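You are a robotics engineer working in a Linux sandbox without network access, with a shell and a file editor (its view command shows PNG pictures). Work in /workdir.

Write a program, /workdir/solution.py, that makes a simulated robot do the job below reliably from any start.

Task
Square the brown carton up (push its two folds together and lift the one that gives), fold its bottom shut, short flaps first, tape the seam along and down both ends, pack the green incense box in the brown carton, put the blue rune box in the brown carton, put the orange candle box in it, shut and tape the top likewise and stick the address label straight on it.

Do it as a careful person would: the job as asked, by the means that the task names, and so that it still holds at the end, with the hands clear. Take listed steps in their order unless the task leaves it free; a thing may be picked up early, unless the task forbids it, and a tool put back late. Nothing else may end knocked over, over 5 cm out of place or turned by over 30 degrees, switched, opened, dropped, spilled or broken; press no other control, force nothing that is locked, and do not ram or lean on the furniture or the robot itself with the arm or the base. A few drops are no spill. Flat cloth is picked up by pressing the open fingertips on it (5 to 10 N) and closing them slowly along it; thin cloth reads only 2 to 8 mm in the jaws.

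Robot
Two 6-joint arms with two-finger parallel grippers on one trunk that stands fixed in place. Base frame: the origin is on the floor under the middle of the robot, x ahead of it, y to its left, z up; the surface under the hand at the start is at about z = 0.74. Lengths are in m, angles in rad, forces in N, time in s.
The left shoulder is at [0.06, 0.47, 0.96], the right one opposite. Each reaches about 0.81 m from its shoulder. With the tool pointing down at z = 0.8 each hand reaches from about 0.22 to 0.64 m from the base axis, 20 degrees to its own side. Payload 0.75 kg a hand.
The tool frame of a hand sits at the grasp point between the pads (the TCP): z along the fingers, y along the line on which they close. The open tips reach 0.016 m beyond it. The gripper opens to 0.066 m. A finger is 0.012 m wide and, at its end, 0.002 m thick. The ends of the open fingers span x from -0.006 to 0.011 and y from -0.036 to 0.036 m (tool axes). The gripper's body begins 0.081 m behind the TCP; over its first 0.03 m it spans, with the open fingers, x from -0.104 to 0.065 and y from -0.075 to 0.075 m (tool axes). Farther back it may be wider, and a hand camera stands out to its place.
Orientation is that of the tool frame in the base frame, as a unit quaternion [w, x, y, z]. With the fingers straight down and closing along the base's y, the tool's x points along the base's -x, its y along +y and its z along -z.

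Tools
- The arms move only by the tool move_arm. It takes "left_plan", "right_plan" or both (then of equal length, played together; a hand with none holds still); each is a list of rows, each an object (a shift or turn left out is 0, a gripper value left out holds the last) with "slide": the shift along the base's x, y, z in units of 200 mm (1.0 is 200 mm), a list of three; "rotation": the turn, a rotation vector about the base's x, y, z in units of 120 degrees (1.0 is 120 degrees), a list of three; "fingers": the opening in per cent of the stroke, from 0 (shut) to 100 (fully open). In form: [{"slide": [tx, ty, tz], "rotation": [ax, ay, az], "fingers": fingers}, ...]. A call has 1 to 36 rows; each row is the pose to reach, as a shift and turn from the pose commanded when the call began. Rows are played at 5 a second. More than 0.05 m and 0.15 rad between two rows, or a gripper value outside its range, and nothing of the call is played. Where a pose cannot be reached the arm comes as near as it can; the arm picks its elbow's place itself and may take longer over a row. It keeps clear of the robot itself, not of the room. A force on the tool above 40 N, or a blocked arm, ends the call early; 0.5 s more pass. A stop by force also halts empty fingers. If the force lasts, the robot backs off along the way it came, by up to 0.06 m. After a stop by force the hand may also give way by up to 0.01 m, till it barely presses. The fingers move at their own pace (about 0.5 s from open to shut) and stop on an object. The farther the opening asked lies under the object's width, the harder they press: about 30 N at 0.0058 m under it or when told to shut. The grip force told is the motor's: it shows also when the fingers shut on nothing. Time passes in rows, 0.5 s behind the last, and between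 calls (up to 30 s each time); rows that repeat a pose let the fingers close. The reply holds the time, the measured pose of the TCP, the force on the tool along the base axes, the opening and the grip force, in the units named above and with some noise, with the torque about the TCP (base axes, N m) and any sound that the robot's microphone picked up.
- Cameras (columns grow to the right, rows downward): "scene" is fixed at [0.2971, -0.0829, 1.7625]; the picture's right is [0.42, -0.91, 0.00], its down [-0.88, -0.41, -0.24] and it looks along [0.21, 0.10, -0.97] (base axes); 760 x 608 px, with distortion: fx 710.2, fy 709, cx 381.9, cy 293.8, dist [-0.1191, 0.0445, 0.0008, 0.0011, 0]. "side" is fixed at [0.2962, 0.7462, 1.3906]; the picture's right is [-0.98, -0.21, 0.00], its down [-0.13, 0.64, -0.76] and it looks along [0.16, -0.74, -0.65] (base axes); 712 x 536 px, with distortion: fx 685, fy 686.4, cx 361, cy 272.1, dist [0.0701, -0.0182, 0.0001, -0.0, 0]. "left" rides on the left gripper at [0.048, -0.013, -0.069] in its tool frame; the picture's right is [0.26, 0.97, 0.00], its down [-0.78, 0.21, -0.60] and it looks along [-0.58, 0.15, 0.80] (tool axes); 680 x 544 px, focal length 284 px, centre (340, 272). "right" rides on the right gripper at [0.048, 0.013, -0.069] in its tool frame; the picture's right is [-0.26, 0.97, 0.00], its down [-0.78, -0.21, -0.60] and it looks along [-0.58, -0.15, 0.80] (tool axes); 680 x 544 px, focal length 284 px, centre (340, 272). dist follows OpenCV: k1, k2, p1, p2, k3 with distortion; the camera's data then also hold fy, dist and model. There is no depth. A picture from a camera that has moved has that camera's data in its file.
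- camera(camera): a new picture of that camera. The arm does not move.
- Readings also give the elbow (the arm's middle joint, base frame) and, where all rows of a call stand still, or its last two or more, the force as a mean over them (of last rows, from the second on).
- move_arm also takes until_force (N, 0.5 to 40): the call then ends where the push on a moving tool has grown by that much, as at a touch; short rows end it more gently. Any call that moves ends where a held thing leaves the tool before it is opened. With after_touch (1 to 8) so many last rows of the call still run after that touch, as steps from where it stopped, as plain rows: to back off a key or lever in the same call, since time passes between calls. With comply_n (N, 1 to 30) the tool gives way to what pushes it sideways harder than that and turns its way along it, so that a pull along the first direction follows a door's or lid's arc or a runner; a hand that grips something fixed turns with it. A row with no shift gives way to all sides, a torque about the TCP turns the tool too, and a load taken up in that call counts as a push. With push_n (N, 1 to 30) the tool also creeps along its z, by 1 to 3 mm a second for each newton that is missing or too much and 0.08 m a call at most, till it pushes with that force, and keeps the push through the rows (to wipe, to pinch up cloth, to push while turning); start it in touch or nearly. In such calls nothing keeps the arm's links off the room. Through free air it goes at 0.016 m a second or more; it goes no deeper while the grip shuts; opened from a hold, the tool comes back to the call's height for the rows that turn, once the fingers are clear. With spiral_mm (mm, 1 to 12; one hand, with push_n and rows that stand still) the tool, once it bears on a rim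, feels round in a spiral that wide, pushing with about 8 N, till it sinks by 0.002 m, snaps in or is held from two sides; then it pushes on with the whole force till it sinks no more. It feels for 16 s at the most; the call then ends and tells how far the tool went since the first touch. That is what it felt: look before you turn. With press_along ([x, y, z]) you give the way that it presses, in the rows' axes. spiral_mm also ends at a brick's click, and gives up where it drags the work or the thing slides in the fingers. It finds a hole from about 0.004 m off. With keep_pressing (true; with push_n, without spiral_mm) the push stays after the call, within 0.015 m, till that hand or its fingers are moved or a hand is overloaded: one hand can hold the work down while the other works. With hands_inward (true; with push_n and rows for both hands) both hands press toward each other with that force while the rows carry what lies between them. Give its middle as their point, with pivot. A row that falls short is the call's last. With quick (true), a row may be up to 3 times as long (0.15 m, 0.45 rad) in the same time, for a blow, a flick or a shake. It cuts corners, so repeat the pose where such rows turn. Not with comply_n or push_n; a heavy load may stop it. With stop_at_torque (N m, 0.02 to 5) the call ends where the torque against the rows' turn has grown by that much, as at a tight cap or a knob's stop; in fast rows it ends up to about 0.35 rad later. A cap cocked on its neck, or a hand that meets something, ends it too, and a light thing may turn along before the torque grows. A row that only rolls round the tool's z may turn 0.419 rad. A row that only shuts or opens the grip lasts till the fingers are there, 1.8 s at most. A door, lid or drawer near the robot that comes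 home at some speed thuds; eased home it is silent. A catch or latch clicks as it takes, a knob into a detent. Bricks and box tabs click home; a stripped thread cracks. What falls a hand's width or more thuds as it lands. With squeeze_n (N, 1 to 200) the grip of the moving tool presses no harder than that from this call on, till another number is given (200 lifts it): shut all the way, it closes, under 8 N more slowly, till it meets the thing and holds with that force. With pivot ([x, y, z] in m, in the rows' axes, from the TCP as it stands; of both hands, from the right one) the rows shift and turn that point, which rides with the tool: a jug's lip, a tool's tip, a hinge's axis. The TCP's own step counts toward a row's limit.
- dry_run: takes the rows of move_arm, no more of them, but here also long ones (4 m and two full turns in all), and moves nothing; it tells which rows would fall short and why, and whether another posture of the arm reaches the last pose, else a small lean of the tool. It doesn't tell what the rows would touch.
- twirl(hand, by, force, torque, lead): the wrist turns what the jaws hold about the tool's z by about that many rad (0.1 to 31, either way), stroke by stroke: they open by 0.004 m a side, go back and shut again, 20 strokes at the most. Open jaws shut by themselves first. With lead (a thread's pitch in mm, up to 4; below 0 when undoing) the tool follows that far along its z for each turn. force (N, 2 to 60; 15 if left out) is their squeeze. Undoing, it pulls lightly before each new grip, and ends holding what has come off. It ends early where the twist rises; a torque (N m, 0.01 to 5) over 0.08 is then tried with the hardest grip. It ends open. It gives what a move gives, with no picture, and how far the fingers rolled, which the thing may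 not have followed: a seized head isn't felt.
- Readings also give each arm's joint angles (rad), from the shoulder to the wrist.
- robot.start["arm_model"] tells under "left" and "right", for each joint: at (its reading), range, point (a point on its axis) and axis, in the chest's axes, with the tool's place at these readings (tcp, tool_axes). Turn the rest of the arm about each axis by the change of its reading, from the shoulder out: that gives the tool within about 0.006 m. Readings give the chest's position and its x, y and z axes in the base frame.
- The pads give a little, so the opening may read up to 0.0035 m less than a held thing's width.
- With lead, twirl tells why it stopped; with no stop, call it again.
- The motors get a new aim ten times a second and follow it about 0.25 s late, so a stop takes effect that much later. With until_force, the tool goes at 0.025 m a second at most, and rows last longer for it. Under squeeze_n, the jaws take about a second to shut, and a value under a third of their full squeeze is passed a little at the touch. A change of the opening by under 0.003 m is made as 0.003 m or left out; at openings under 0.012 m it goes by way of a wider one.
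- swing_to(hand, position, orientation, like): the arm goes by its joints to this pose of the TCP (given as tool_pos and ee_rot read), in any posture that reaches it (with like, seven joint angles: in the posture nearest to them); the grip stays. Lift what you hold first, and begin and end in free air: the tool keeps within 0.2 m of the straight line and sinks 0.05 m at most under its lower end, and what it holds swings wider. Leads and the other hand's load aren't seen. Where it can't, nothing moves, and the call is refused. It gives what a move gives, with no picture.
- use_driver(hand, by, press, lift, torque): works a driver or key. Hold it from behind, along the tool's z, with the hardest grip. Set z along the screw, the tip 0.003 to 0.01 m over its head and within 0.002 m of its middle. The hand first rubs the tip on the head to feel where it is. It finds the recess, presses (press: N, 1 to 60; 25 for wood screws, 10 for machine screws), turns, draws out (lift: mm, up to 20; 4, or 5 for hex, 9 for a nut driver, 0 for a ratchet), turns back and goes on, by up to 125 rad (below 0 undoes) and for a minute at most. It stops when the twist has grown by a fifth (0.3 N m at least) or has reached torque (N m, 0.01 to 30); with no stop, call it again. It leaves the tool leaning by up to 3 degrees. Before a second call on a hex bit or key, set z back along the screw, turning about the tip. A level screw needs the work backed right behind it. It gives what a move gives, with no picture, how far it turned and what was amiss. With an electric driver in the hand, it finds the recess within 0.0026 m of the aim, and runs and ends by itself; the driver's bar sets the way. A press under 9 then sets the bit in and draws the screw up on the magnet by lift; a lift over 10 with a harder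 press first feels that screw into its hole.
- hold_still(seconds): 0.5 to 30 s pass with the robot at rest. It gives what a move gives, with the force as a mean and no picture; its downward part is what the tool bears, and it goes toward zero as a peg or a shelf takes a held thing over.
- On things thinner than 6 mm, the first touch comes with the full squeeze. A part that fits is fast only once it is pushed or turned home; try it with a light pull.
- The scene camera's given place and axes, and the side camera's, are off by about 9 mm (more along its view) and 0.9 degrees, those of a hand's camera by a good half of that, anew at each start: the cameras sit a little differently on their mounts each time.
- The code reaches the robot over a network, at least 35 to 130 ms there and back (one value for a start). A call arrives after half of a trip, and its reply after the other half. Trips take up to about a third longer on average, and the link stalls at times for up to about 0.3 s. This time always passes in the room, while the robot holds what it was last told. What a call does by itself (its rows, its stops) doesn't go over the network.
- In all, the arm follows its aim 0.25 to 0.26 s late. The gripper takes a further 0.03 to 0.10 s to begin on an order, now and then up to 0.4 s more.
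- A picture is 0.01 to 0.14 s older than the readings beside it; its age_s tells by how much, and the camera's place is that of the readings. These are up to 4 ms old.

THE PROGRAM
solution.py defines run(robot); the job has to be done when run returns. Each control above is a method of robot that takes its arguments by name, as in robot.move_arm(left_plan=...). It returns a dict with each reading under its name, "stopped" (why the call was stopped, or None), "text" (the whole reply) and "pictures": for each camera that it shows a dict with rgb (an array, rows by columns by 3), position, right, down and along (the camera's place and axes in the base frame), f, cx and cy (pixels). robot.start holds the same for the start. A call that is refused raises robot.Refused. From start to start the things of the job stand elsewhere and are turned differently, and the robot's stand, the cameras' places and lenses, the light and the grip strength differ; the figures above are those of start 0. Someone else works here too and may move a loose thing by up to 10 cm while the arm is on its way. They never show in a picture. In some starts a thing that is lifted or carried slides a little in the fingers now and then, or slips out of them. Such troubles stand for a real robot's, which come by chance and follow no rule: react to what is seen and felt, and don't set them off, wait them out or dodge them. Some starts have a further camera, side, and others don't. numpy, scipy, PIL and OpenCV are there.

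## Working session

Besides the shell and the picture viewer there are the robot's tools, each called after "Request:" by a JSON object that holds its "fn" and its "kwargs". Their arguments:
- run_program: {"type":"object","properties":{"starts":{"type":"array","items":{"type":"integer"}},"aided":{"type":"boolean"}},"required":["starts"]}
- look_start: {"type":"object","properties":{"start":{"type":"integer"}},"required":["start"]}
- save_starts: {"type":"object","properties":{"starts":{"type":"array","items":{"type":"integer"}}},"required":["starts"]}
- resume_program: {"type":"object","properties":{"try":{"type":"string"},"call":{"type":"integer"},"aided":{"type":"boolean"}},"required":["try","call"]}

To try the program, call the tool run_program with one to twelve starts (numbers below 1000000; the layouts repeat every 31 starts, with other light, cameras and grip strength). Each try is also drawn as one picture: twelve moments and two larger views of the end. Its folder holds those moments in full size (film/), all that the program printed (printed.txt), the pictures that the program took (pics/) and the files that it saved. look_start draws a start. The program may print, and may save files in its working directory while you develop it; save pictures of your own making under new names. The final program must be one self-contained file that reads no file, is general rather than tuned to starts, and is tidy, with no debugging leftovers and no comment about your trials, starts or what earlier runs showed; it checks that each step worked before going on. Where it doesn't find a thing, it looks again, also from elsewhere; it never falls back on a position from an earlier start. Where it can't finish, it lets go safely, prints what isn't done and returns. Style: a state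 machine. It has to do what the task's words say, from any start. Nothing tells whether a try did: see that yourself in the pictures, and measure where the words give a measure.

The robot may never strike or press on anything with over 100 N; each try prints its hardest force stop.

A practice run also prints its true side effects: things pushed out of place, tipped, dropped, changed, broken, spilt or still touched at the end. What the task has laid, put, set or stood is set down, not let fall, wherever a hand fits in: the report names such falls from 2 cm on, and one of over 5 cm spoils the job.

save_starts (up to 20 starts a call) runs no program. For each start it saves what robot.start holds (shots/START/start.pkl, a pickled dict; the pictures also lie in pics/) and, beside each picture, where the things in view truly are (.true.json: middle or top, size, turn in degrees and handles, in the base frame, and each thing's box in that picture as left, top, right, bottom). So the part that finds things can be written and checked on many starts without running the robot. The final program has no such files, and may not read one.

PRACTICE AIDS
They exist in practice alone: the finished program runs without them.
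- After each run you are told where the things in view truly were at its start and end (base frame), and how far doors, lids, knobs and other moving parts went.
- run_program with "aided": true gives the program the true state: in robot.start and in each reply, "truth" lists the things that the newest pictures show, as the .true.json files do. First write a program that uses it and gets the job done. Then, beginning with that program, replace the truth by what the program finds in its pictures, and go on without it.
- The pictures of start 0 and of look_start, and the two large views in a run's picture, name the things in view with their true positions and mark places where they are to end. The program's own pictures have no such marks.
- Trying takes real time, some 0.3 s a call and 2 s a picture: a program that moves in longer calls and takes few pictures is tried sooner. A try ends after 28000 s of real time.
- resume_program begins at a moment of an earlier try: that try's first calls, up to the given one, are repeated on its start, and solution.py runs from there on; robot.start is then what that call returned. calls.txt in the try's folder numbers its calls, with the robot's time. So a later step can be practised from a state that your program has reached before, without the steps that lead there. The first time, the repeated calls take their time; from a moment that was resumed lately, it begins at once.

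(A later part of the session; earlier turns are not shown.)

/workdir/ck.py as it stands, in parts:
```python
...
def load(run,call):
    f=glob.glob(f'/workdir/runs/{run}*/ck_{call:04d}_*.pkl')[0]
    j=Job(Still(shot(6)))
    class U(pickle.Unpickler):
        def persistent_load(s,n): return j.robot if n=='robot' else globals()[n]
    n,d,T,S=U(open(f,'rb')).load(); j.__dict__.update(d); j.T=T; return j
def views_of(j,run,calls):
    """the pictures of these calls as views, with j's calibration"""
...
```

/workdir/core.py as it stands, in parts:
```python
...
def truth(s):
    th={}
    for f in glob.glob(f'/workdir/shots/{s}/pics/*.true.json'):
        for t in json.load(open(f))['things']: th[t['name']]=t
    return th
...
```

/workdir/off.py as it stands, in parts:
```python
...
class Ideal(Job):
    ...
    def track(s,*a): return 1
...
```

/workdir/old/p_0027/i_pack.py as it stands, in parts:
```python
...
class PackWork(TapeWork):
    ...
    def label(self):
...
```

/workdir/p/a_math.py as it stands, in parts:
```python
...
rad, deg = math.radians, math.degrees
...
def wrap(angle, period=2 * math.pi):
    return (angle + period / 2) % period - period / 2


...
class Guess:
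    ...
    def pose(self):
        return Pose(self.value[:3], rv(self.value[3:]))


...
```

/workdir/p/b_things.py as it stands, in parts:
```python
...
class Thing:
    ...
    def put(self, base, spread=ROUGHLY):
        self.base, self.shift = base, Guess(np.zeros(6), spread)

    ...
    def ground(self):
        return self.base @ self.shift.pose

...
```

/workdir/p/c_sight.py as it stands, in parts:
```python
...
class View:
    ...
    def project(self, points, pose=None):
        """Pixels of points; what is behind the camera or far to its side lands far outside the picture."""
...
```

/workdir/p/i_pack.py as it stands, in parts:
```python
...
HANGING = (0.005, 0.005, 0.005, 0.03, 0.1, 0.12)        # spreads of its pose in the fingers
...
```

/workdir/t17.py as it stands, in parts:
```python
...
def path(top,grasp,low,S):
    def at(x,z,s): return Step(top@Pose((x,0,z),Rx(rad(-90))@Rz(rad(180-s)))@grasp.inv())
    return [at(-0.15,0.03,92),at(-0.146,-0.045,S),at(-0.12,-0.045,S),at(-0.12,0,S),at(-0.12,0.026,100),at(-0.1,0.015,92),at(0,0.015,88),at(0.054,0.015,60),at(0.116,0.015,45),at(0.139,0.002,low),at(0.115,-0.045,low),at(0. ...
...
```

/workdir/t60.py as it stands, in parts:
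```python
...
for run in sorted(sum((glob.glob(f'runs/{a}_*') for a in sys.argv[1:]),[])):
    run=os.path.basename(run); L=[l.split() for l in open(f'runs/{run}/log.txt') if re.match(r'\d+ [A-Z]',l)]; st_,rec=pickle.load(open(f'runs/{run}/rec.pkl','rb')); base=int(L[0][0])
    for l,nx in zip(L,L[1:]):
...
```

View /tmp/m.png

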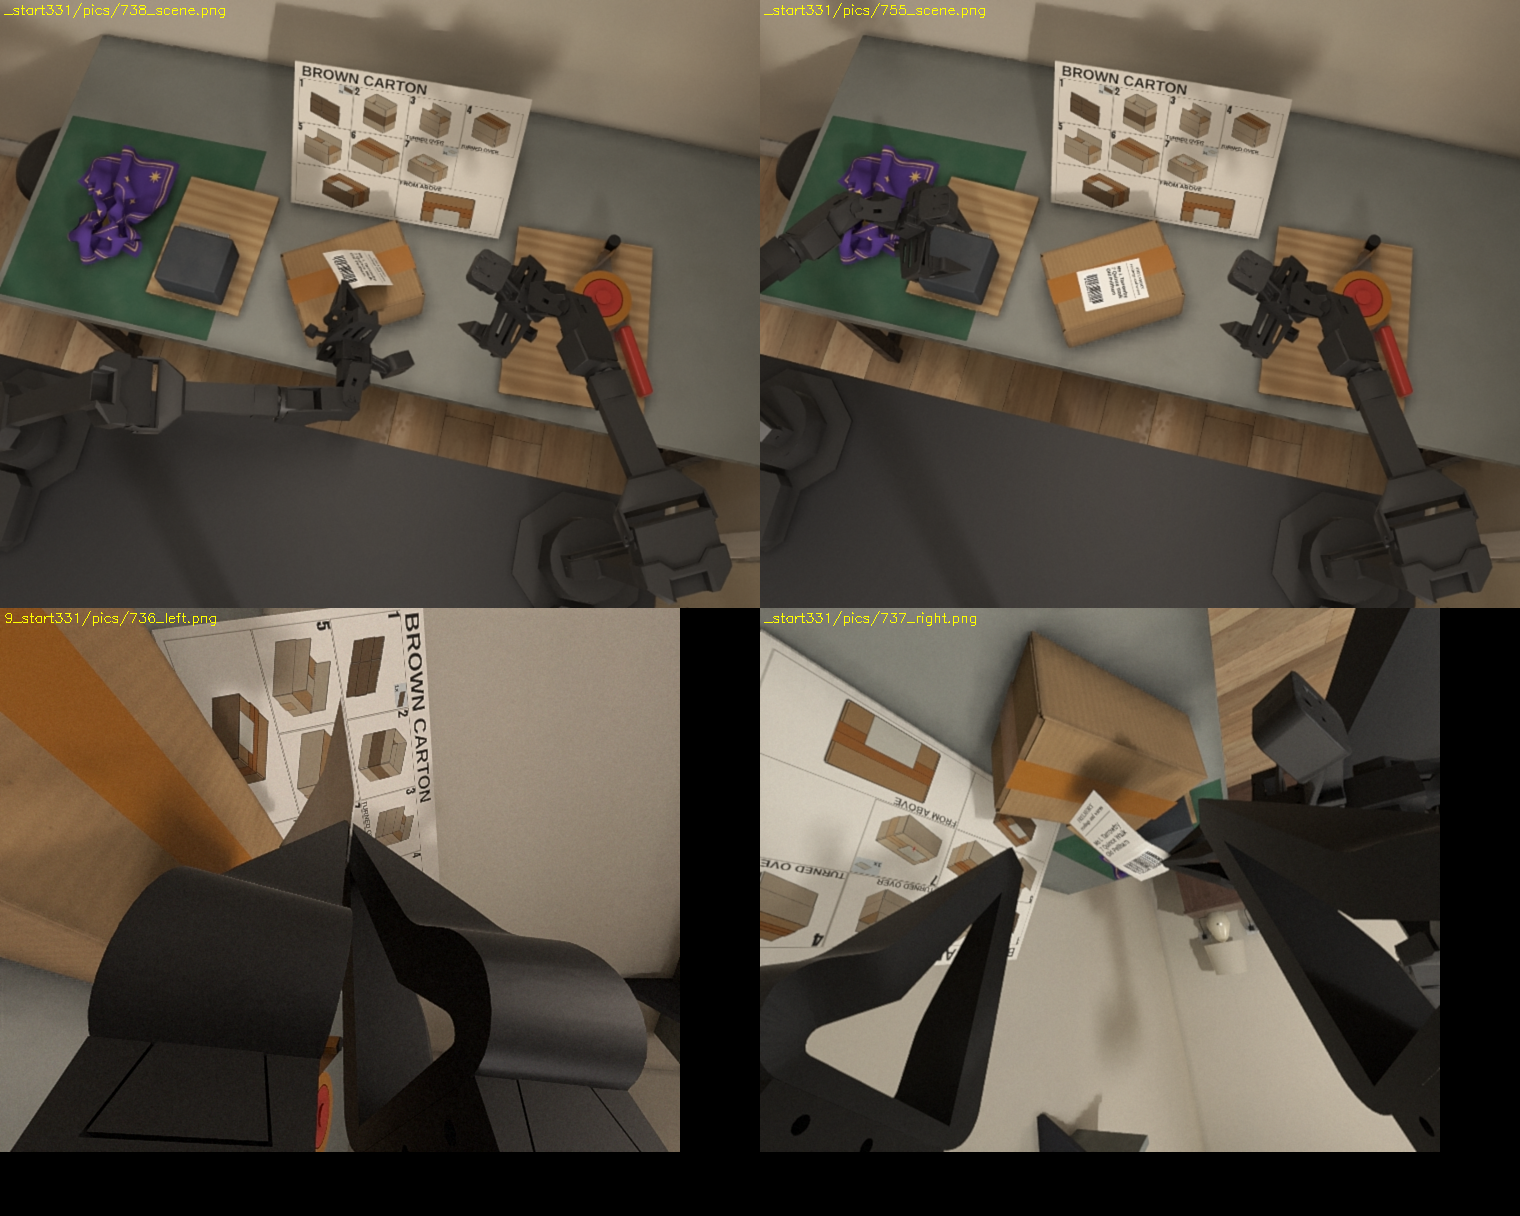

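```bash
cd /workdir && for d in $(ls -d runs/*/ | sort); do [ -f $d/log.txt ] && grep -q INSPECT_LABEL $d/log.txt && echo "$d $(grep -E '^[0-9]+ STICK' $d/log.txt | tail -1 | sed -E 's/ M \(.*//') | $(grep -E '^[0-9]+ INSPECT_LABEL' $d/log.txt | tail -1 | sed -E 's/ M \(.*//')"; done | cut -c6-170; grep -n "label" p/b_things.py
```

```text
082_start74/ 684 STICK cf0.85 tr1.00 (30, -25, -90) | 703 INSPECT_LABEL True tr1.00 addre(2,-27,53)0 M0.6
095_start98/ 755 STICK cf0.76 tr1.00 (30, 25, 90) | 774 INSPECT_LABEL True tr1.00 addre(2,-28,53)-1 M-0.4
096_start131/ 648 STICK cf0.80 tr0.97 (30, 90, 90) | 669 INSPECT_LABEL True tr1.00 addre(-2,-28,53)2 M2.2
096_start139/ 700 STICK cf0.73 tr1.00 (30, 25, -90) | 722 INSPECT_LABEL True tr1.00 addre(0,-27,53)0 M0.1
096_start143/ 759 STICK cf0.89 tr0.76 (30, -100, -90) | 777 INSPECT_LABEL True tr0.98 addre(3,-18,53)-1 M-0.7
103_start156/ 713 STICK cf0.81 tr1.00 (30, -25, 90) | 734 INSPECT_LABEL True tr1.00 addre(2,31,53)0 M-0.4
103_start167/ 724 STICK cf0.83 tr1.00 (30, -25, -90) | 744 INSPECT_LABEL True tr0.99 addre(2,-28,53)0 M0.4
103_start173/ 682 STICK cf0.66 tr1.00 (30, 25, 90) | 700 INSPECT_LABEL True tr1.00 addre(6,-31,53)1 M1.0
107_start158/ 665 STICK cf0.75 tr1.00 (30, 25, 90) | 685 INSPECT_LABEL True tr1.00 addre(2,-34,53)1 M0.0
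107_start159/ 833 STICK cf0.72 tr1.00 (30, 25, 90) | 853 INSPECT_LABEL True tr0.99 addre(3,26,53)0 M0.6
107_start161/ 660 STICK cf0.81 tr1.00 (30, 25, 90) | 677 INSPECT_LABEL True tr0.94 addre(4,25,53)-0 M-0.1
107_start163/ 703 STICK cf0.83 tr1.00 (30, 25, 90) | 723 INSPECT_LABEL True tr1.00 addre(1,-31,53)0 M0.7
107_start186/ 808 STICK cf0.76 tr1.00 (30, -25, 90) | 828 INSPECT_LABEL True tr0.95 addre(2,27,53)-1 M-0.5
107_start207/ 860 STICK cf0.86 tr0.80 (30, 70, 90) | 879 INSPECT_LABEL True tr0.94 addre(-3,22,53)-4 M-4.4
113_start219/ 708 STICK cf0.74 tr1.00 (30, 25, 90) | 728 INSPECT_LABEL True tr1.00 addre(5,-28,53)-0 M-0.1
113_start228/ 750 STICK cf0.70 tr1.00 (30, 25, 90) | 770 INSPECT_LABEL True tr1.00 addre(-4,24,53)-0 M-0.2
113_start230/ 910 STICK cf0.71 tr1.00 (30, -25, -90) | 928 INSPECT_LABEL True tr1.00 addre(5,-32,54)1 M0.5
113_start231/ 724 STICK cf0.77 tr1.00 (30, 25, 90) | 738 INSPECT_LABEL True tr1.00 addre(6,-30,53)1 M1.9
113_start233/ 697 STICK cf0.90 tr1.00 (30, -25, 90) | 718 INSPECT_LABEL True tr1.00 addre(4,25,53)1 M0.4
121_start234/ 941 STICK cf0.14 tr1.00 (30, -25, 90) | 959 INSPECT_LABEL True tr1.00 addre(2,22,53)2 M2.3
121_start237/ 691 STICK cf0.76 tr1.00 (30, 25, 90) | 710 INSPECT_LABEL True tr0.91 addre(5,-31,54)1 M0.6
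121_start239/ 729 STICK cf0.75 tr1.00 (30, -25, -90) | 748 INSPECT_LABEL True tr1.00 addre(4,26,53)1 M0.9
121_start240/ 663 STICK cf0.22 tr1.00 (30, 25, 90) | 682 INSPECT_LABEL True tr0.93 addre(4,-31,53)1 M2.0
121_start242/ 695 STICK cf0.80 tr1.00 (30, 25, 90) | 715 INSPECT_LABEL True tr0.95 addre(3,-38,53)-0 M-0.3
121_start243/ 707 STICK cf0.83 tr1.00 (30, 25, 90) | 725 INSPECT_LABEL True tr1.00 addre(5,-30,53)-0 M0.1
121_start244/ 689 STICK cf0.85 tr1.00 (30, -25, 90) | 710 INSPECT_LABEL True tr1.00 addre(3,24,53)1 M0.6
123_start241/ 746 STICK cf0.78 tr0.96 (30, 90, -90) | 768 INSPECT_LABEL True tr1.00 addre(-3,-22,53)2 M1.9
123_start245/ 849 STICK cf0.83 tr1.00 (30, 25, 90) | 868 INSPECT_LABEL True tr1.00 addre(5,-25,53)0 M-0.6
123_start246/ 686 STICK cf0.19 tr1.00 (30, 25, 90) | 705 INSPECT_LABEL True tr1.00 addre(2,-32,53)-0 M-0.3
123_start247/ 673 STICK cf0.79 tr1.00 (30, -25, -90) | 692 INSPECT_LABEL True tr1.00 addre(3,-24,54)-0 M-0.4
123_start257/ 678 STICK cf0.81 tr1.00 (30, -25, 90) | 700 INSPECT_LABEL True tr0.94 addre(-4,24,53)-0 M-0.5
123_start258/ 677 STICK cf0.39 tr1.00 (30, 25, 90) | 695 INSPECT_LABEL True tr1.00 addre(4,-25,53)-0 M0.0
123_start264/ 709 STICK cf0.81 tr1.00 (30, -25, 90) | 729 INSPECT_LABEL True tr1.00 addre(1,23,53)1 M1.2
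128_start317/ 706 STICK cf0.77 tr0.82 (30, 90, 90) | 729 INSPECT_LABEL True tr1.00 addre(-3,-24,53)1 M0.1
128_start318/ 665 STICK cf0.84 tr1.00 (30, 25, 90) | 684 INSPECT_LABEL True tr1.00 addre(4,-24,53)1 M1.0
128_start319/ 718 STICK cf0.84 tr1.00 (30, -25, 90) | 740 INSPECT_LABEL True tr0.96 addre(1,23,53)-0 M-0.1
128_start320/ 686 STICK cf0.76 tr0.98 (30, 25, 90) | 704 INSPECT_LABEL True tr1.00 addre(-2,-24,53)1 M0.7
128_start321/ 694 STICK cf0.73 tr1.00 (30, 25, 90) | 714 INSPECT_LABEL True tr0.99 addre(3,-26,53)0 M0.2
128_start322/ 676 STICK cf0.76 tr1.00 (30, -25, -90) | 695 INSPECT_LABEL True tr1.00 addre(3,-28,53)2 M2.4
128_start323/ 710 STICK cf0.78 tr1.00 (30, -25, -90) | 725 INSPECT_LABEL True tr1.00 addre(3,-25,53)-0 M-0.2
128_start324/ 702 STICK cf0.76 tr1.00 (30, 25, 90) | 720 INSPECT_LABEL True tr1.00 addre(5,-24,53)1 M1.0
230:def make_label():
231:    """The label, x from its free end inwards."""
232:    return Thing("address label", [Solid(Pose(), (LABEL_LENGTH, LABEL_WIDTH, 0.0006), "white")], symmetry=math.pi)
236:    """The feeder about its label."""
237:    return Thing("label feeder", make_label().parts + [Solid((0.03, 0, -0.0385), (0.109, 0.118, 0.073), "dark")],
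```

```bash
cd /workdir && cat ck.py && sed -n 1,110p p/a_math.py && sed -n 1,110p p/b_things.py
```

```text
"""load a checkpoint offline"""
exec(open('/workdir/core.py').read())
import io,__main__
def load(run,call):
    f=glob.glob(f'/workdir/runs/{run}*/ck_{call:04d}_*.pkl')[0]
    j=Job(Still(shot(6)))
    class U(pickle.Unpickler):
        def persistent_load(s,n): return j.robot if n=='robot' else globals()[n]
    n,d,T,S=U(open(f,'rb')).load(); j.__dict__.update(d); j.T=T; return j
def views_of(j,run,calls):
    """the pictures of these calls as views, with j's calibration"""
    d=glob.glob(f'/workdir/runs/{run}*')[0]; start,rec=pickle.load(open(d+'/rec.pkl','rb')); out=[]
    files=[f for f in sorted(glob.glob(d+'/pics/*.png'),key=lambda f:int(f.split('/')[-1].split('_')[0])) if '/000_' not in f]
    base=min(int(os.path.basename(f)[3:7]) for f in glob.glob(d+'/ck_*.pkl')); n=sum(r[0]=='camera' and bool(r[2]) for r in rec); files=files[len(files)-n:]; k=0
    if 'left_tool_pos' in start:
        for a in j.arms: a.take(start)
    for i,(name,cam,r) in enumerate(rec[:max(calls)-base]):
        if 'left_tool_pos' in r:
            for a in j.arms: a.take(r)
        if name=='camera' and r:
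            if base+i+1 in calls: v=View({'scene':j.scene,'side':Camera('side'),'left':j.left.camera,'right':j.right.camera}[cam],pic(files[k]),j.arms); v.truth={t['name']:t for t in r.get('truth',[])}; v.file=files[k]; out.append(v)
            k+=1
    return out
"""Erect a carton, tape it, pack three boxes, shut it and label it, with two soft arms."""

import itertools
import math
import re
from collections import Counter
from enum import Enum
from functools import partial

import cv2
import numpy as np
from scipy.spatial.distance import cdist
from scipy.spatial.transform import Rotation

X, Y, Z = np.eye(3)
rad, deg = math.radians, math.degrees


class Trouble(Exception):
    """A step did not turn out as it should."""


class NoWay(Trouble):
    """No way was found to do a step; nothing has moved."""


FAULTS = (Trouble, ArithmeticError, LookupError, ValueError, cv2.error)       # a picture may also defeat the reckoning


# ------------------------------------------------------------------ geometry

def vec(*numbers):
    return np.array(numbers, float)


def norm(v):
    return float(np.linalg.norm(v))


def unit(v):
    return v / np.maximum(np.linalg.norm(v, axis=-1, keepdims=True), 1e-12)


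def wrap(angle, period=2 * math.pi):
    return (angle + period / 2) % period - period / 2


def ramp(start, end, step):
    """Values from start (left out) to end, at most a step apart."""
    return np.linspace(start, end, max(1, math.ceil(abs(end - start) / step)) + 1)[1:]


def rv(v):
    """Rotation matrix of a rotation vector."""
    return cv2.Rodrigues(np.array(v, float))[0]


def lg(R):
    """Rotation vector of a rotation matrix."""
    w = vec(R[2, 1] - R[1, 2], R[0, 2] - R[2, 0], R[1, 0] - R[0, 1]) / 2
    s, c = norm(w), (R[0, 0] + R[1, 1] + R[2, 2] - 1) / 2
    if c < -0.9:
        return Rotation.from_matrix(R).as_rotvec()
    return w if s < 1e-9 else w * (math.atan2(s, c) / s)


def spin(axis, angle):
    """Rotation matrix, or matrices, about a coordinate axis."""
    i, j, R = (axis + 1) % 3, (axis + 2) % 3, np.zeros(np.shape(angle) + (3, 3))
    c, s = np.cos(angle), np.sin(angle)
    R[..., axis, axis], R[..., i, i], R[..., j, j], R[..., j, i], R[..., i, j] = 1, c, c, s, -s
    return R


def Rx(angle):
    return spin(0, angle)


def Ry(angle):
    return spin(1, angle)


def Rz(angle):
    return spin(2, angle)


def from_quat(q):
    return Rotation.from_quat(np.roll(q, -1)).as_matrix()


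def to_quat(R):
    return np.roll(Rotation.from_matrix(R).as_quat(), 1).tolist()


class Pose:
    """A rigid frame; `@` chains frames or maps points."""

    def __init__(self, p=(0, 0, 0), R=None):
        self.p = np.array(p, float)
        self.R = np.eye(3) if R is None else R

    def __matmul__(self, other):
        if isinstance(other, Pose):
            return Pose(self.p + self.R @ other.p, self.R @ other.R)
        return np.asarray(other, float) @ self.R.T + self.p

    def inv(self):
        return Pose(-self.R.T @ self.p, self.R.T)

    def moved(self, shift):


# ------------------------------------------------------------------ things

TABLE, TRAY = 0.74, 0.749
LENGTH, WIDTH, HEIGHT, BOARD, FLAP = 0.22, 0.15, 0.101, 0.0035, 0.075
HALF_LENGTH, HALF_WIDTH = LENGTH / 2 + BOARD, WIDTH / 2 + BOARD
HINGE = {"left": 0.0472, "right": 0.0472, "near": 0.0513, "far": 0.0513}
ON_FLAPS, ON_BOTTOM = HINGE["near"] + FLAP, HINGE["near"] + BOARD / 2
BOXES = {"green incense box": ("green", (0.15, 0.036, 0.026)), "blue rune box": ("blue", (0.085, 0.052, 0.032)),
         "orange candle box": ("orange", (0.055, 0.055, 0.05))}
LABEL_LENGTH, LABEL_WIDTH, FEEDER_TOP = 0.114, 0.076, 0.824
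BENT, CREASED = 22, 41          # degrees from which a long flap holds the short ones down, and can be taped
ROLLER = 0.0125
ROUGHLY, CLOSELY = (0.03, 0.03, 0, 0, 0, 0.3), (0.004, 0.004, 0, 0, 0, 0.04)       # spreads of a pose on a level top


class Solid:
    """A box shape, or a drum about its z: the pose of its middle, its size and its colour."""

    def __init__(self, pose, size, colour=None, drum=False):
        self.pose = pose if isinstance(pose, Pose) else Pose(pose)
        self.half, self.colour, self.drum = np.asarray(size, float) / 2, colour, drum

    def placed(self, frame):
        return Solid(frame @ self.pose, self.half * 2, self.colour, self.drum)

    def distance(self, points):
        """Signed distance of points from its surface."""
        local = (points - self.pose.p) @ self.pose.R
        d = np.abs(local) - self.half
        if self.drum:
            d[..., 0], d[..., 1] = np.hypot(local[..., 0], local[..., 1]) - self.half[0], -1
        return np.linalg.norm(np.maximum(d, 0), axis=-1) + np.minimum(d.max(axis=-1), 0)

    def corners(self):
        if self.drum:
            return self.pose @ self.edges(0.02)[0]
        return self.pose @ (self.half * np.array(list(itertools.product((-1, 1), repeat=3))))

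    def edges(self, step):
        """Points along its edges and the edges' directions, in its own frame."""
        if self.drum:
            angle = ramp(0, 2 * math.pi, min(0.6, step / self.half[0]))
            rim = Rz(np.tile(angle, 2))
            return rim[..., 0] * self.half[0] + np.repeat([Z, -Z], len(angle), 0) * self.half[2], rim[..., 1]
        points, directions = [], []
        for axis in np.flatnonzero(self.half > step / 2):
            along, n = np.eye(3)[axis], round(2 * self.half[axis] / step)
            run = ((np.arange(n) + 0.5) / n * 2 - 1)[:, None] * along
            points += [(run + np.insert(signs, axis, 0)) * self.half for signs in itertools.product((-1, 1), repeat=2)]
            directions += [np.tile(along, (4 * n, 1))]
        return np.vstack(points), np.vstack(directions)

    def hit(self, eye, rays):
        """How far along each ray from the eye it is met (inf if not), and its normal there."""
        o, d = (eye - self.pose.p) @ self.pose.R, rays @ self.pose.R + 1e-12
        near, far = (-self.half * np.sign(d) - o) / d, (self.half * np.sign(d) - o) / d
        if self.drum:
            a, b = (d[:, :2] ** 2).sum(1), d[:, :2] @ o[:2]
            root = b * b - a * (o[:2] @ o[:2] - self.half[0] ** 2)
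            root = np.sign(root) * np.sqrt(np.abs(root))
            near[:, :2], far[:, :2] = ((-b - root) / a)[:, None], ((-b + root) / a)[:, None]
        depth = near.max(1)
        return np.where((depth < far.min(1)) & (depth > 0), depth, np.inf), self.pose.R.T[near.argmax(1)]

    def balls(self):
        """Rows (x, y, z, radius) of balls that roughly fill it."""
        radius = max(self.half.min(), 0.006)
        grid = [np.linspace(-1, 1, math.ceil(h / radius * 1.3)) * (h - radius) if h > radius else [0]
                for h in self.half]
        middles = self.pose @ np.array(list(itertools.product(*grid)))
        middles = middles[self.distance(middles) < -0.7 * self.half.min()]
        return np.column_stack([middles, np.full(len(middles), radius)])


class Thing:
    """Solids that move as one. Its pose is a base, a correction that is being estimated, and how it rests."""

    def __init__(self, name, parts, rest=Pose(), symmetry=2 * math.pi, weight=0.0, balance=(0, 0, 0)):
        self.name, self.parts, self.rest, self.symmetry = name, parts, rest, symmetry
        self.weight, self.balance = weight, balance
        self.base = self.shift = None
        self.put(Pose())

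    def put(self, base, spread=ROUGHLY):
        self.base, self.shift = base, Guess(np.zeros(6), spread)

    @property
    def ground(self):
        return self.base @ self.shift.pose

    @property
    def pose(self):
        return self.ground @ self.rest

    def solids(self):
        pose = self.pose
        return [part.placed(pose) for part in self.shape()]

    @property
    def centre(self):
        return np.mean([solid.pose.p for solid in self.solids()], axis=0)

    def balls(self, pose):
        return np.vstack([part.placed(pose).balls() for part in self.parts])

    def shape(self):
        return self.parts
```

```bash
cd /workdir && sed -n 110,135p p/a_math.py && cat > t70.py <<'EOF'
"""hanging label: headings of the long and the short axis against the final skew"""
exec(open('ck.py').read())
import re as _re
for d in sorted(glob.glob('runs/*/')):
    if not os.path.exists(d+'log.txt') or int(d[5:8])<96: continue
    L=open(d+'log.txt').read(); m=_re.findall(r'^(\d+) STICK cf',L,_re.M); e=_re.findall(r'INSPECT_LABEL True \S+ addre\S+\)(-?\d+) M(\S+)',L)
    if not m or not e: continue
    run=d[5:-1]; n=int(m[-1])
    try:
        j=load(run,n); start,rec=pickle.load(open(d+'rec.pkl','rb')); base=min(int(os.path.basename(f)[3:7]) for f in glob.glob(d+'ck_*.pkl'))
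        cams=[base+i+1 for i,r in enumerate(rec) if r[0]=='camera' and base+i+1>n][:4]
        V=views_of(j,run,cams); label,left=j.label,j.left; held=left.pose@left.grasp
        out=[]
        for vs in ([V[3]],[V[3],V[2]]):
            label.put(held); s=j.track(label,vs,HANGING,(8,5,3,2)); P=label.pose
            hy=lambda P: math.atan2(P.R[1,1],P.R[0,1])
            out.append('%.2f dx%5.1f dy%5.1f roll%5.1f pitch%5.1f'%(s,deg(wrap(P.yaw-held.yaw)),deg(wrap(hy(P)-hy(held))),deg(math.asin(P.R[2,1])),deg(math.asin(P.R[2,0]))))
        print(run,j.label_hold,'heldroll%5.1f'%deg(math.asin(held.R[2,1])),' | '.join(out),'END',*e[-1])
    except Exception as x: print(run,'ERR',repr(x)[:80])
EOF
export OMP_NUM_THREADS=1 OPENBLAS_NUM_THREADS=1; python3 t70.py
```

```text
    def moved(self, shift):
        return Pose(self.p + shift, self.R)

    def backed(self, distance):
        return self.moved(-self.R[:, 2] * distance)

    def toward(self, other, t):
        return Pose(self.p + (other.p - self.p) * t, rv(lg(other.R @ self.R.T) * t) @ self.R)

    def gap(self, other):
        return norm(other.p - self.p), norm(lg(other.R @ self.R.T))

    @property
    def yaw(self):
        return math.atan2(self.R[1, 0], self.R[0, 0])


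def flat_pose(x, y, yaw, z=0.0):
    return Pose((x, y, z), Rz(yaw))


def aim(heading, lean, roll=0.0):
    """Tool axes (angles in degrees): fingers down, leant so that they point towards the heading."""
    return Rz(rad(heading)) @ Ry(rad(180 - lean)) @ Rz(rad(roll))


096_start131 (30, 90, 90) heldroll  0.1 0.97 dx  2.9 dy  2.3 roll  0.8 pitch-38.4 | 0.94 dx  3.0 dy  2.9 roll  0.3 pitch-38.3 END 2 2.2
096_start139 (30, 25, -90) heldroll  0.1 1.00 dx -1.0 dy -0.8 roll -0.1 pitch-39.8 | 1.00 dx -1.0 dy -0.9 roll  0.0 pitch-39.7 END 0 0.1
096_start143 (30, -100, -90) heldroll -0.1 0.76 dx-10.2 dy -5.4 roll -5.0 pitch-43.8 | 0.85 dx -9.5 dy -5.9 roll -4.7 pitch-38.6 END -1 -0.7
103_start156 (30, -25, 90) heldroll -0.4 1.00 dx -0.2 dy -0.5 roll -0.1 pitch-39.9 | 1.00 dx -0.2 dy -0.5 roll  0.0 pitch-39.9 END 0 -0.4
103_start167 (30, -25, -90) heldroll  0.2 1.00 dx -0.4 dy -0.8 roll  0.6 pitch-38.9 | 1.00 dx -0.5 dy -1.0 roll  0.8 pitch-39.0 END 0 0.4
103_start173 (30, 25, 90) heldroll -0.5 1.00 dx -0.7 dy -0.5 roll -0.8 pitch-39.6 | 1.00 dx -0.7 dy -0.6 roll -0.7 pitch-39.5 END 1 1.0
107_start158 (30, 25, 90) heldroll -0.1 1.00 dx  1.1 dy  0.5 roll  0.6 pitch-40.1 | 1.00 dx  1.1 dy  0.5 roll  0.6 pitch-40.1 END 1 0.0
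107_start159 (30, 25, 90) heldroll  0.2 1.00 dx -0.5 dy -0.3 roll -0.2 pitch-39.1 | 1.00 dx -0.7 dy -0.3 roll -0.3 pitch-39.1 END 0 0.6
107_start161 (30, 25, 90) heldroll  0.1 1.00 dx -0.3 dy -0.4 roll  0.1 pitch-40.0 | 1.00 dx -0.4 dy -0.4 roll  0.1 pitch-40.0 END -0 -0.1
107_start163 (30, 25, 90) heldroll -0.2 1.00 dx -0.2 dy -0.1 roll -0.4 pitch-39.8 | 1.00 dx -0.4 dy -0.2 roll -0.5 pitch-39.7 END 0 0.7
107_start186 (30, -25, 90) heldroll -0.1 1.00 dx  1.2 dy  0.5 roll  0.8 pitch-40.3 | 1.00 dx  1.3 dy  0.5 roll  0.9 pitch-40.3 END -1 -0.5
107_start207 (30, 70, 90) heldroll -0.1 0.80 dx  9.3 dy  5.8 roll  4.1 pitch-39.2 | 0.81 dx  9.7 dy  6.4 roll  3.9 pitch-39.3 END -4 -4.4
113_start219 (30, 25, 90) heldroll  0.0 1.00 dx  0.1 dy -0.1 roll  0.3 pitch-39.8 | 1.00 dx  0.0 dy -0.2 roll  0.3 pitch-39.8 END -0 -0.1
113_start228 (30, 25, 90) heldroll -0.7 1.00 dx  1.5 dy  0.8 roll -0.0 pitch-40.1 | 1.00 dx  1.4 dy  0.9 roll -0.1 pitch-40.1 END -0 -0.2
113_start230 (30, -25, -90) heldroll -0.0 1.00 dx -0.1 dy -0.5 roll  0.5 pitch-39.4 | 1.00 dx -0.1 dy -0.6 roll  0.5 pitch-39.4 END 1 0.5
113_start231 (30, 25, 90) heldroll  0.3 1.00 dx -1.8 dy -1.4 roll -0.1 pitch-40.0 | 1.00 dx -1.9 dy -1.6 roll -0.0 pitch-40.0 END 1 1.9
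113_start233 (30, -25, 90) heldroll -0.3 1.00 dx -0.7 dy -0.7 roll -0.3 pitch-39.7 | 1.00 dx -0.7 dy -0.8 roll -0.3 pitch-39.7 END 1 0.4
121_start234 (30, -25, 90) heldroll  0.1 1.00 dx -1.9 dy -1.6 roll -0.2 pitch-39.7 | 1.00 dx -1.9 dy -1.6 roll -0.2 pitch-39.7 END 2 2.3
121_start237 (30, 25, 90) heldroll -0.0 1.00 dx -0.8 dy -0.4 roll -0.4 pitch-39.6 | 1.00 dx -0.8 dy -0.4 roll -0.4 pitch-39.6 END 1 0.6
121_start239 (30, -25, -90) heldroll -0.2 1.00 dx -1.0 dy -1.0 roll -0.2 pitch-39.4 | 1.00 dx -1.0 dy -1.0 roll -0.2 pitch-39.4 END 1 0.9
121_start240 (30, 25, 90) heldroll -0.0 1.00 dx -1.9 dy -1.2 roll -0.9 pitch-40.2 | 1.00 dx -1.9 dy -1.2 roll -0.9 pitch-40.2 END 1 2.0
121_start242 (30, 25, 90) heldroll  0.1 1.00 dx  0.7 dy  0.4 roll  0.5 pitch-39.5 | 1.00 dx  0.7 dy  0.4 roll  0.5 pitch-39.5 END -0 -0.3
121_start243 (30, 25, 90) heldroll -0.0 1.00 dx -0.3 dy  0.1 roll -0.5 pitch-39.6 | 1.00 dx -0.3 dy  0.1 roll -0.5 pitch-39.6 END -0 0.1
121_start244 (30, -25, 90) heldroll -0.4 1.00 dx -0.5 dy -0.3 roll -0.6 pitch-40.3 | 1.00 dx -0.5 dy -0.3 roll -0.6 pitch-40.3 END 1 0.6
123_start241 (30, 90, -90) heldroll -0.2 0.96 dx  3.8 dy  3.0 roll  0.7 pitch-39.9 | 0.87 dx  3.6 dy  3.4 roll -0.1 pitch-39.7 END 2 1.9
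123_start245 (30, 25, 90) heldroll  0.2 1.00 dx -1.1 dy -0.9 roll  0.1 pitch-40.8 | 1.00 dx -1.1 dy -0.9 roll  0.1 pitch-40.8 END 0 -0.6
123_start246 (30, 25, 90) heldroll -0.2 1.00 dx  0.9 dy  0.5 roll  0.2 pitch-39.9 | 1.00 dx  0.9 dy  0.5 roll  0.2 pitch-39.9 END -0 -0.3
123_start247 (30, -25, -90) heldroll  0.2 1.00 dx -0.4 dy -0.7 roll  0.7 pitch-39.3 | 1.00 dx -0.4 dy -0.7 roll  0.7 pitch-39.3 END -0 -0.4
123_start257 (30, -25, 90) heldroll  0.1 1.00 dx  0.1 dy -0.1 roll  0.3 pitch-40.4 | 1.00 dx  0.1 dy -0.1 roll  0.3 pitch-40.4 END -0 -0.5
123_start258 (30, 25, 90) heldroll  0.0 1.00 dx -0.0 dy -0.2 roll  0.2 pitch-39.5 | 1.00 dx -0.0 dy -0.2 roll  0.2 pitch-39.5 END -0 0.0
123_start264 (30, -25, 90) heldroll -0.2 1.00 dx -1.9 dy -1.5 roll -0.7 pitch-39.8 | 1.00 dx -1.9 dy -1.5 roll -0.7 pitch-39.8 END 1 1.2
128_start317 (30, 90, 90) heldroll -0.2 0.82 dx  6.0 dy  3.8 roll  2.5 pitch-39.5 | 0.80 dx  5.7 dy  5.5 roll -0.0 pitch-39.1 END 1 0.1
128_start318 (30, 25, 90) heldroll  0.0 1.00 dx -0.8 dy -0.3 roll -0.6 pitch-39.3 | 1.00 dx -0.8 dy -0.3 roll -0.6 pitch-39.3 END 1 1.0
128_start319 (30, -25, 90) heldroll -0.2 1.00 dx -0.0 dy  0.0 roll -0.2 pitch-39.5 | 1.00 dx -0.0 dy  0.0 roll -0.2 pitch-39.5 END -0 -0.1
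128_start320 (30, 25, 90) heldroll  0.2 0.98 dx -1.0 dy -0.6 roll -0.2 pitch-39.9 | 0.92 dx -1.0 dy -0.6 roll -0.2 pitch-39.9 END 1 0.7
128_start321 (30, 25, 90) heldroll  0.0 1.00 dx -0.2 dy -0.1 roll -0.0 pitch-39.6 | 1.00 dx -0.2 dy -0.1 roll -0.0 pitch-39.6 END 0 0.2
128_start322 (30, -25, -90) heldroll  0.3 1.00 dx -2.3 dy -1.5 roll -0.6 pitch-39.1 | 1.00 dx -2.3 dy -1.5 roll -0.6 pitch-39.1 END 2 2.4
128_start323 (30, -25, -90) heldroll -0.1 1.00 dx  0.1 dy -0.2 roll  0.3 pitch-39.3 | 1.00 dx  0.1 dy -0.2 roll  0.3 pitch-39.3 END -0 -0.2
128_start324 (30, 25, 90) heldroll  0.1 1.00 dx -0.9 dy -0.6 roll -0.3 pitch-39.9 | 1.00 dx -0.9 dy -0.6 roll -0.3 pitch-39.9 END 1 1.0
```

```bash
cd /workdir && cat > t71.py <<'EOF'
exec(open('ck.py').read())
import re as _re
ims=[]
for run in ['096_start131','096_start143','107_start207','123_start241','128_start317','128_start322','121_start234','113_start228']:
    d=f'runs/{run}/'; L=open(d+'log.txt').read(); m=_re.findall(r'^(\d+) STICK cf',L,_re.M); n=int(m[-1])
    j=load(run,n); start,rec=pickle.load(open(d+'rec.pkl','rb')); base=min(int(os.path.basename(f)[3:7]) for f in glob.glob(d+'ck_*.pkl'))
    cams=[base+i+1 for i,r in enumerate(rec) if r[0]=='camera' and base+i+1>n][:4]
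    V=views_of(j,run,cams); label,left=j.label,j.left; held=left.pose@left.grasp
    label.put(held); s=j.track(label,[V[3]],HANGING,(8,5,3,2)); P=label.pose
    tr=[]
    for i,(nm,cam,r) in enumerate(rec):
        if base+i+1>=cams[-1]:
            for t in r.get('truth',[]):
                if t['name']=='address label': tr.append('%.0f'%wrap(t['yaw']-deg(j.carton.ground.yaw),90))
    print(run,j.label_hold,'held-carton %.1f'%wrap(deg(held.yaw-j.carton.ground.yaw),90),'dx %.1f'%deg(wrap(P.yaw-held.yaw)),' '.join(tr), V[3].truth.get('address label'))
    im=cv2.cvtColor(cv2.imread(V[3].file),cv2.COLOR_BGR2RGB); c=V[3].project(P.p[None])[0].astype(int); k=4
    im=cv2.resize(im[c[1]-50:c[1]+50,c[0]-50:c[0]+50],None,fx=k,fy=k,interpolation=cv2.INTER_CUBIC)
    for Q,col in ((held,(0,0,255)),(P,(255,0,0))):
        px=(V[3].project(Q@(np.array([[1,1,0],[1,-1,0],[-1,-1,0],[-1,1,0]])*(0.057,0.038,0)))-c+50.5)*k
        cv2.polylines(im,[px.astype(np.int32)],True,col,1)
    ims.append(im)
cv2.imwrite('/tmp/m.png',cv2.cvtColor(np.vstack([np.hstack(ims[:4]),np.hstack(ims[4:])]),cv2.COLOR_RGB2BGR))
EOF
export OMP_NUM_THREADS=1 OPENBLAS_NUM_THREADS=1; python3 t71.py | cut -c1-420
```

```text
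096_start131 (30, 90, 90) held-carton 0.4 dx 2.9 9 2 2 1 1 1 1 1 1 1 1 1 1 1 1 1 1 1 1 1 1 1 1 1 1 {'name': 'address label', 'centre': [0.422, 0.03, 0.923], 'size': [0.076, 0.114, 0.0], 'yaw': 84.0, 'tilt': 43, 'foot_top_z': [0.884, 0.961]}
096_start143 (30, -100, -90) held-carton -0.2 dx -10.2 -14 -1 -1 -1 -1 -1 -1 -1 -1 -1 -1 -1 -1 -1 -1 -1 -1 -1 -1 {'name': 'address label', 'centre': [0.441, -0.061, 0.923], 'size': [0.076, 0.114, 0.0], 'yaw': -120.0, 'tilt': 42, 'foot_top_z': [0.885, 0.961]}
107_start207 (30, 70, 90) held-carton -0.2 dx 9.3 9 -4 -4 -4 -4 -4 -4 -4 -4 -4 -4 -4 -4 -4 -4 -4 -4 -4 -4 {'name': 'address label', 'centre': [0.442, -0.028, 0.921], 'size': [0.076, 0.114, 0.0], 'yaw': -141.0, 'tilt': 43, 'foot_top_z': [0.882, 0.96]}
123_start241 (30, 90, -90) held-carton -0.1 dx 3.8 10 2 2 2 2 2 2 2 2 2 2 2 2 2 2 2 2 2 2 2 2 2 2 2 {'name': 'address label', 'centre': [0.412, 0.032, 0.92], 'size': [0.076, 0.114, 0.0], 'yaw': 84.0, 'tilt': 43, 'foot_top_z': [0.881, 0.959]}
128_start317 (30, 90, 90) held-carton -0.4 dx 6.0 10 0 0 0 0 0 0 0 0 0 0 0 0 0 0 0 0 0 0 0 0 0 0 0 0 {'name': 'address label', 'centre': [0.418, 0.027, 0.919], 'size': [0.076, 0.114, 0.0], 'yaw': 84.0, 'tilt': 44, 'foot_top_z': [0.879, 0.959]}
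128_start322 (30, -25, -90) held-carton 0.2 dx -2.3 0 2 2 2 2 2 2 2 2 2 2 2 2 2 2 2 2 2 2 {'name': 'address label', 'centre': [0.504, -0.081, 0.93], 'size': [0.076, 0.114, 0.0], 'yaw': -145.0, 'tilt': 42, 'foot_top_z': [0.894, 0.966]}
121_start234 (30, -25, 90) held-carton 0.5 dx -1.9 -0 3 2 2 2 2 2 2 2 2 2 2 2 2 2 2 2 2 2 {'name': 'address label', 'centre': [0.466, -0.114, 0.925], 'size': [0.076, 0.114, 0.0], 'yaw': -146.0, 'tilt': 43, 'foot_top_z': [0.888, 0.962]}
113_start228 (30, 25, 90) held-carton -0.7 dx 1.5 0 -2 -2 -2 -2 -2 -1 -1 -1 -1 -1 -1 -1 -1 -1 -1 -1 -1 -1 -1 {'name': 'address label', 'centre': [0.437, -0.108, 0.923], 'size': [0.076, 0.114, 0.0], 'yaw': -145.0, 'tilt': 43, 'foot_top_z': [0.886, 0.96]}
```

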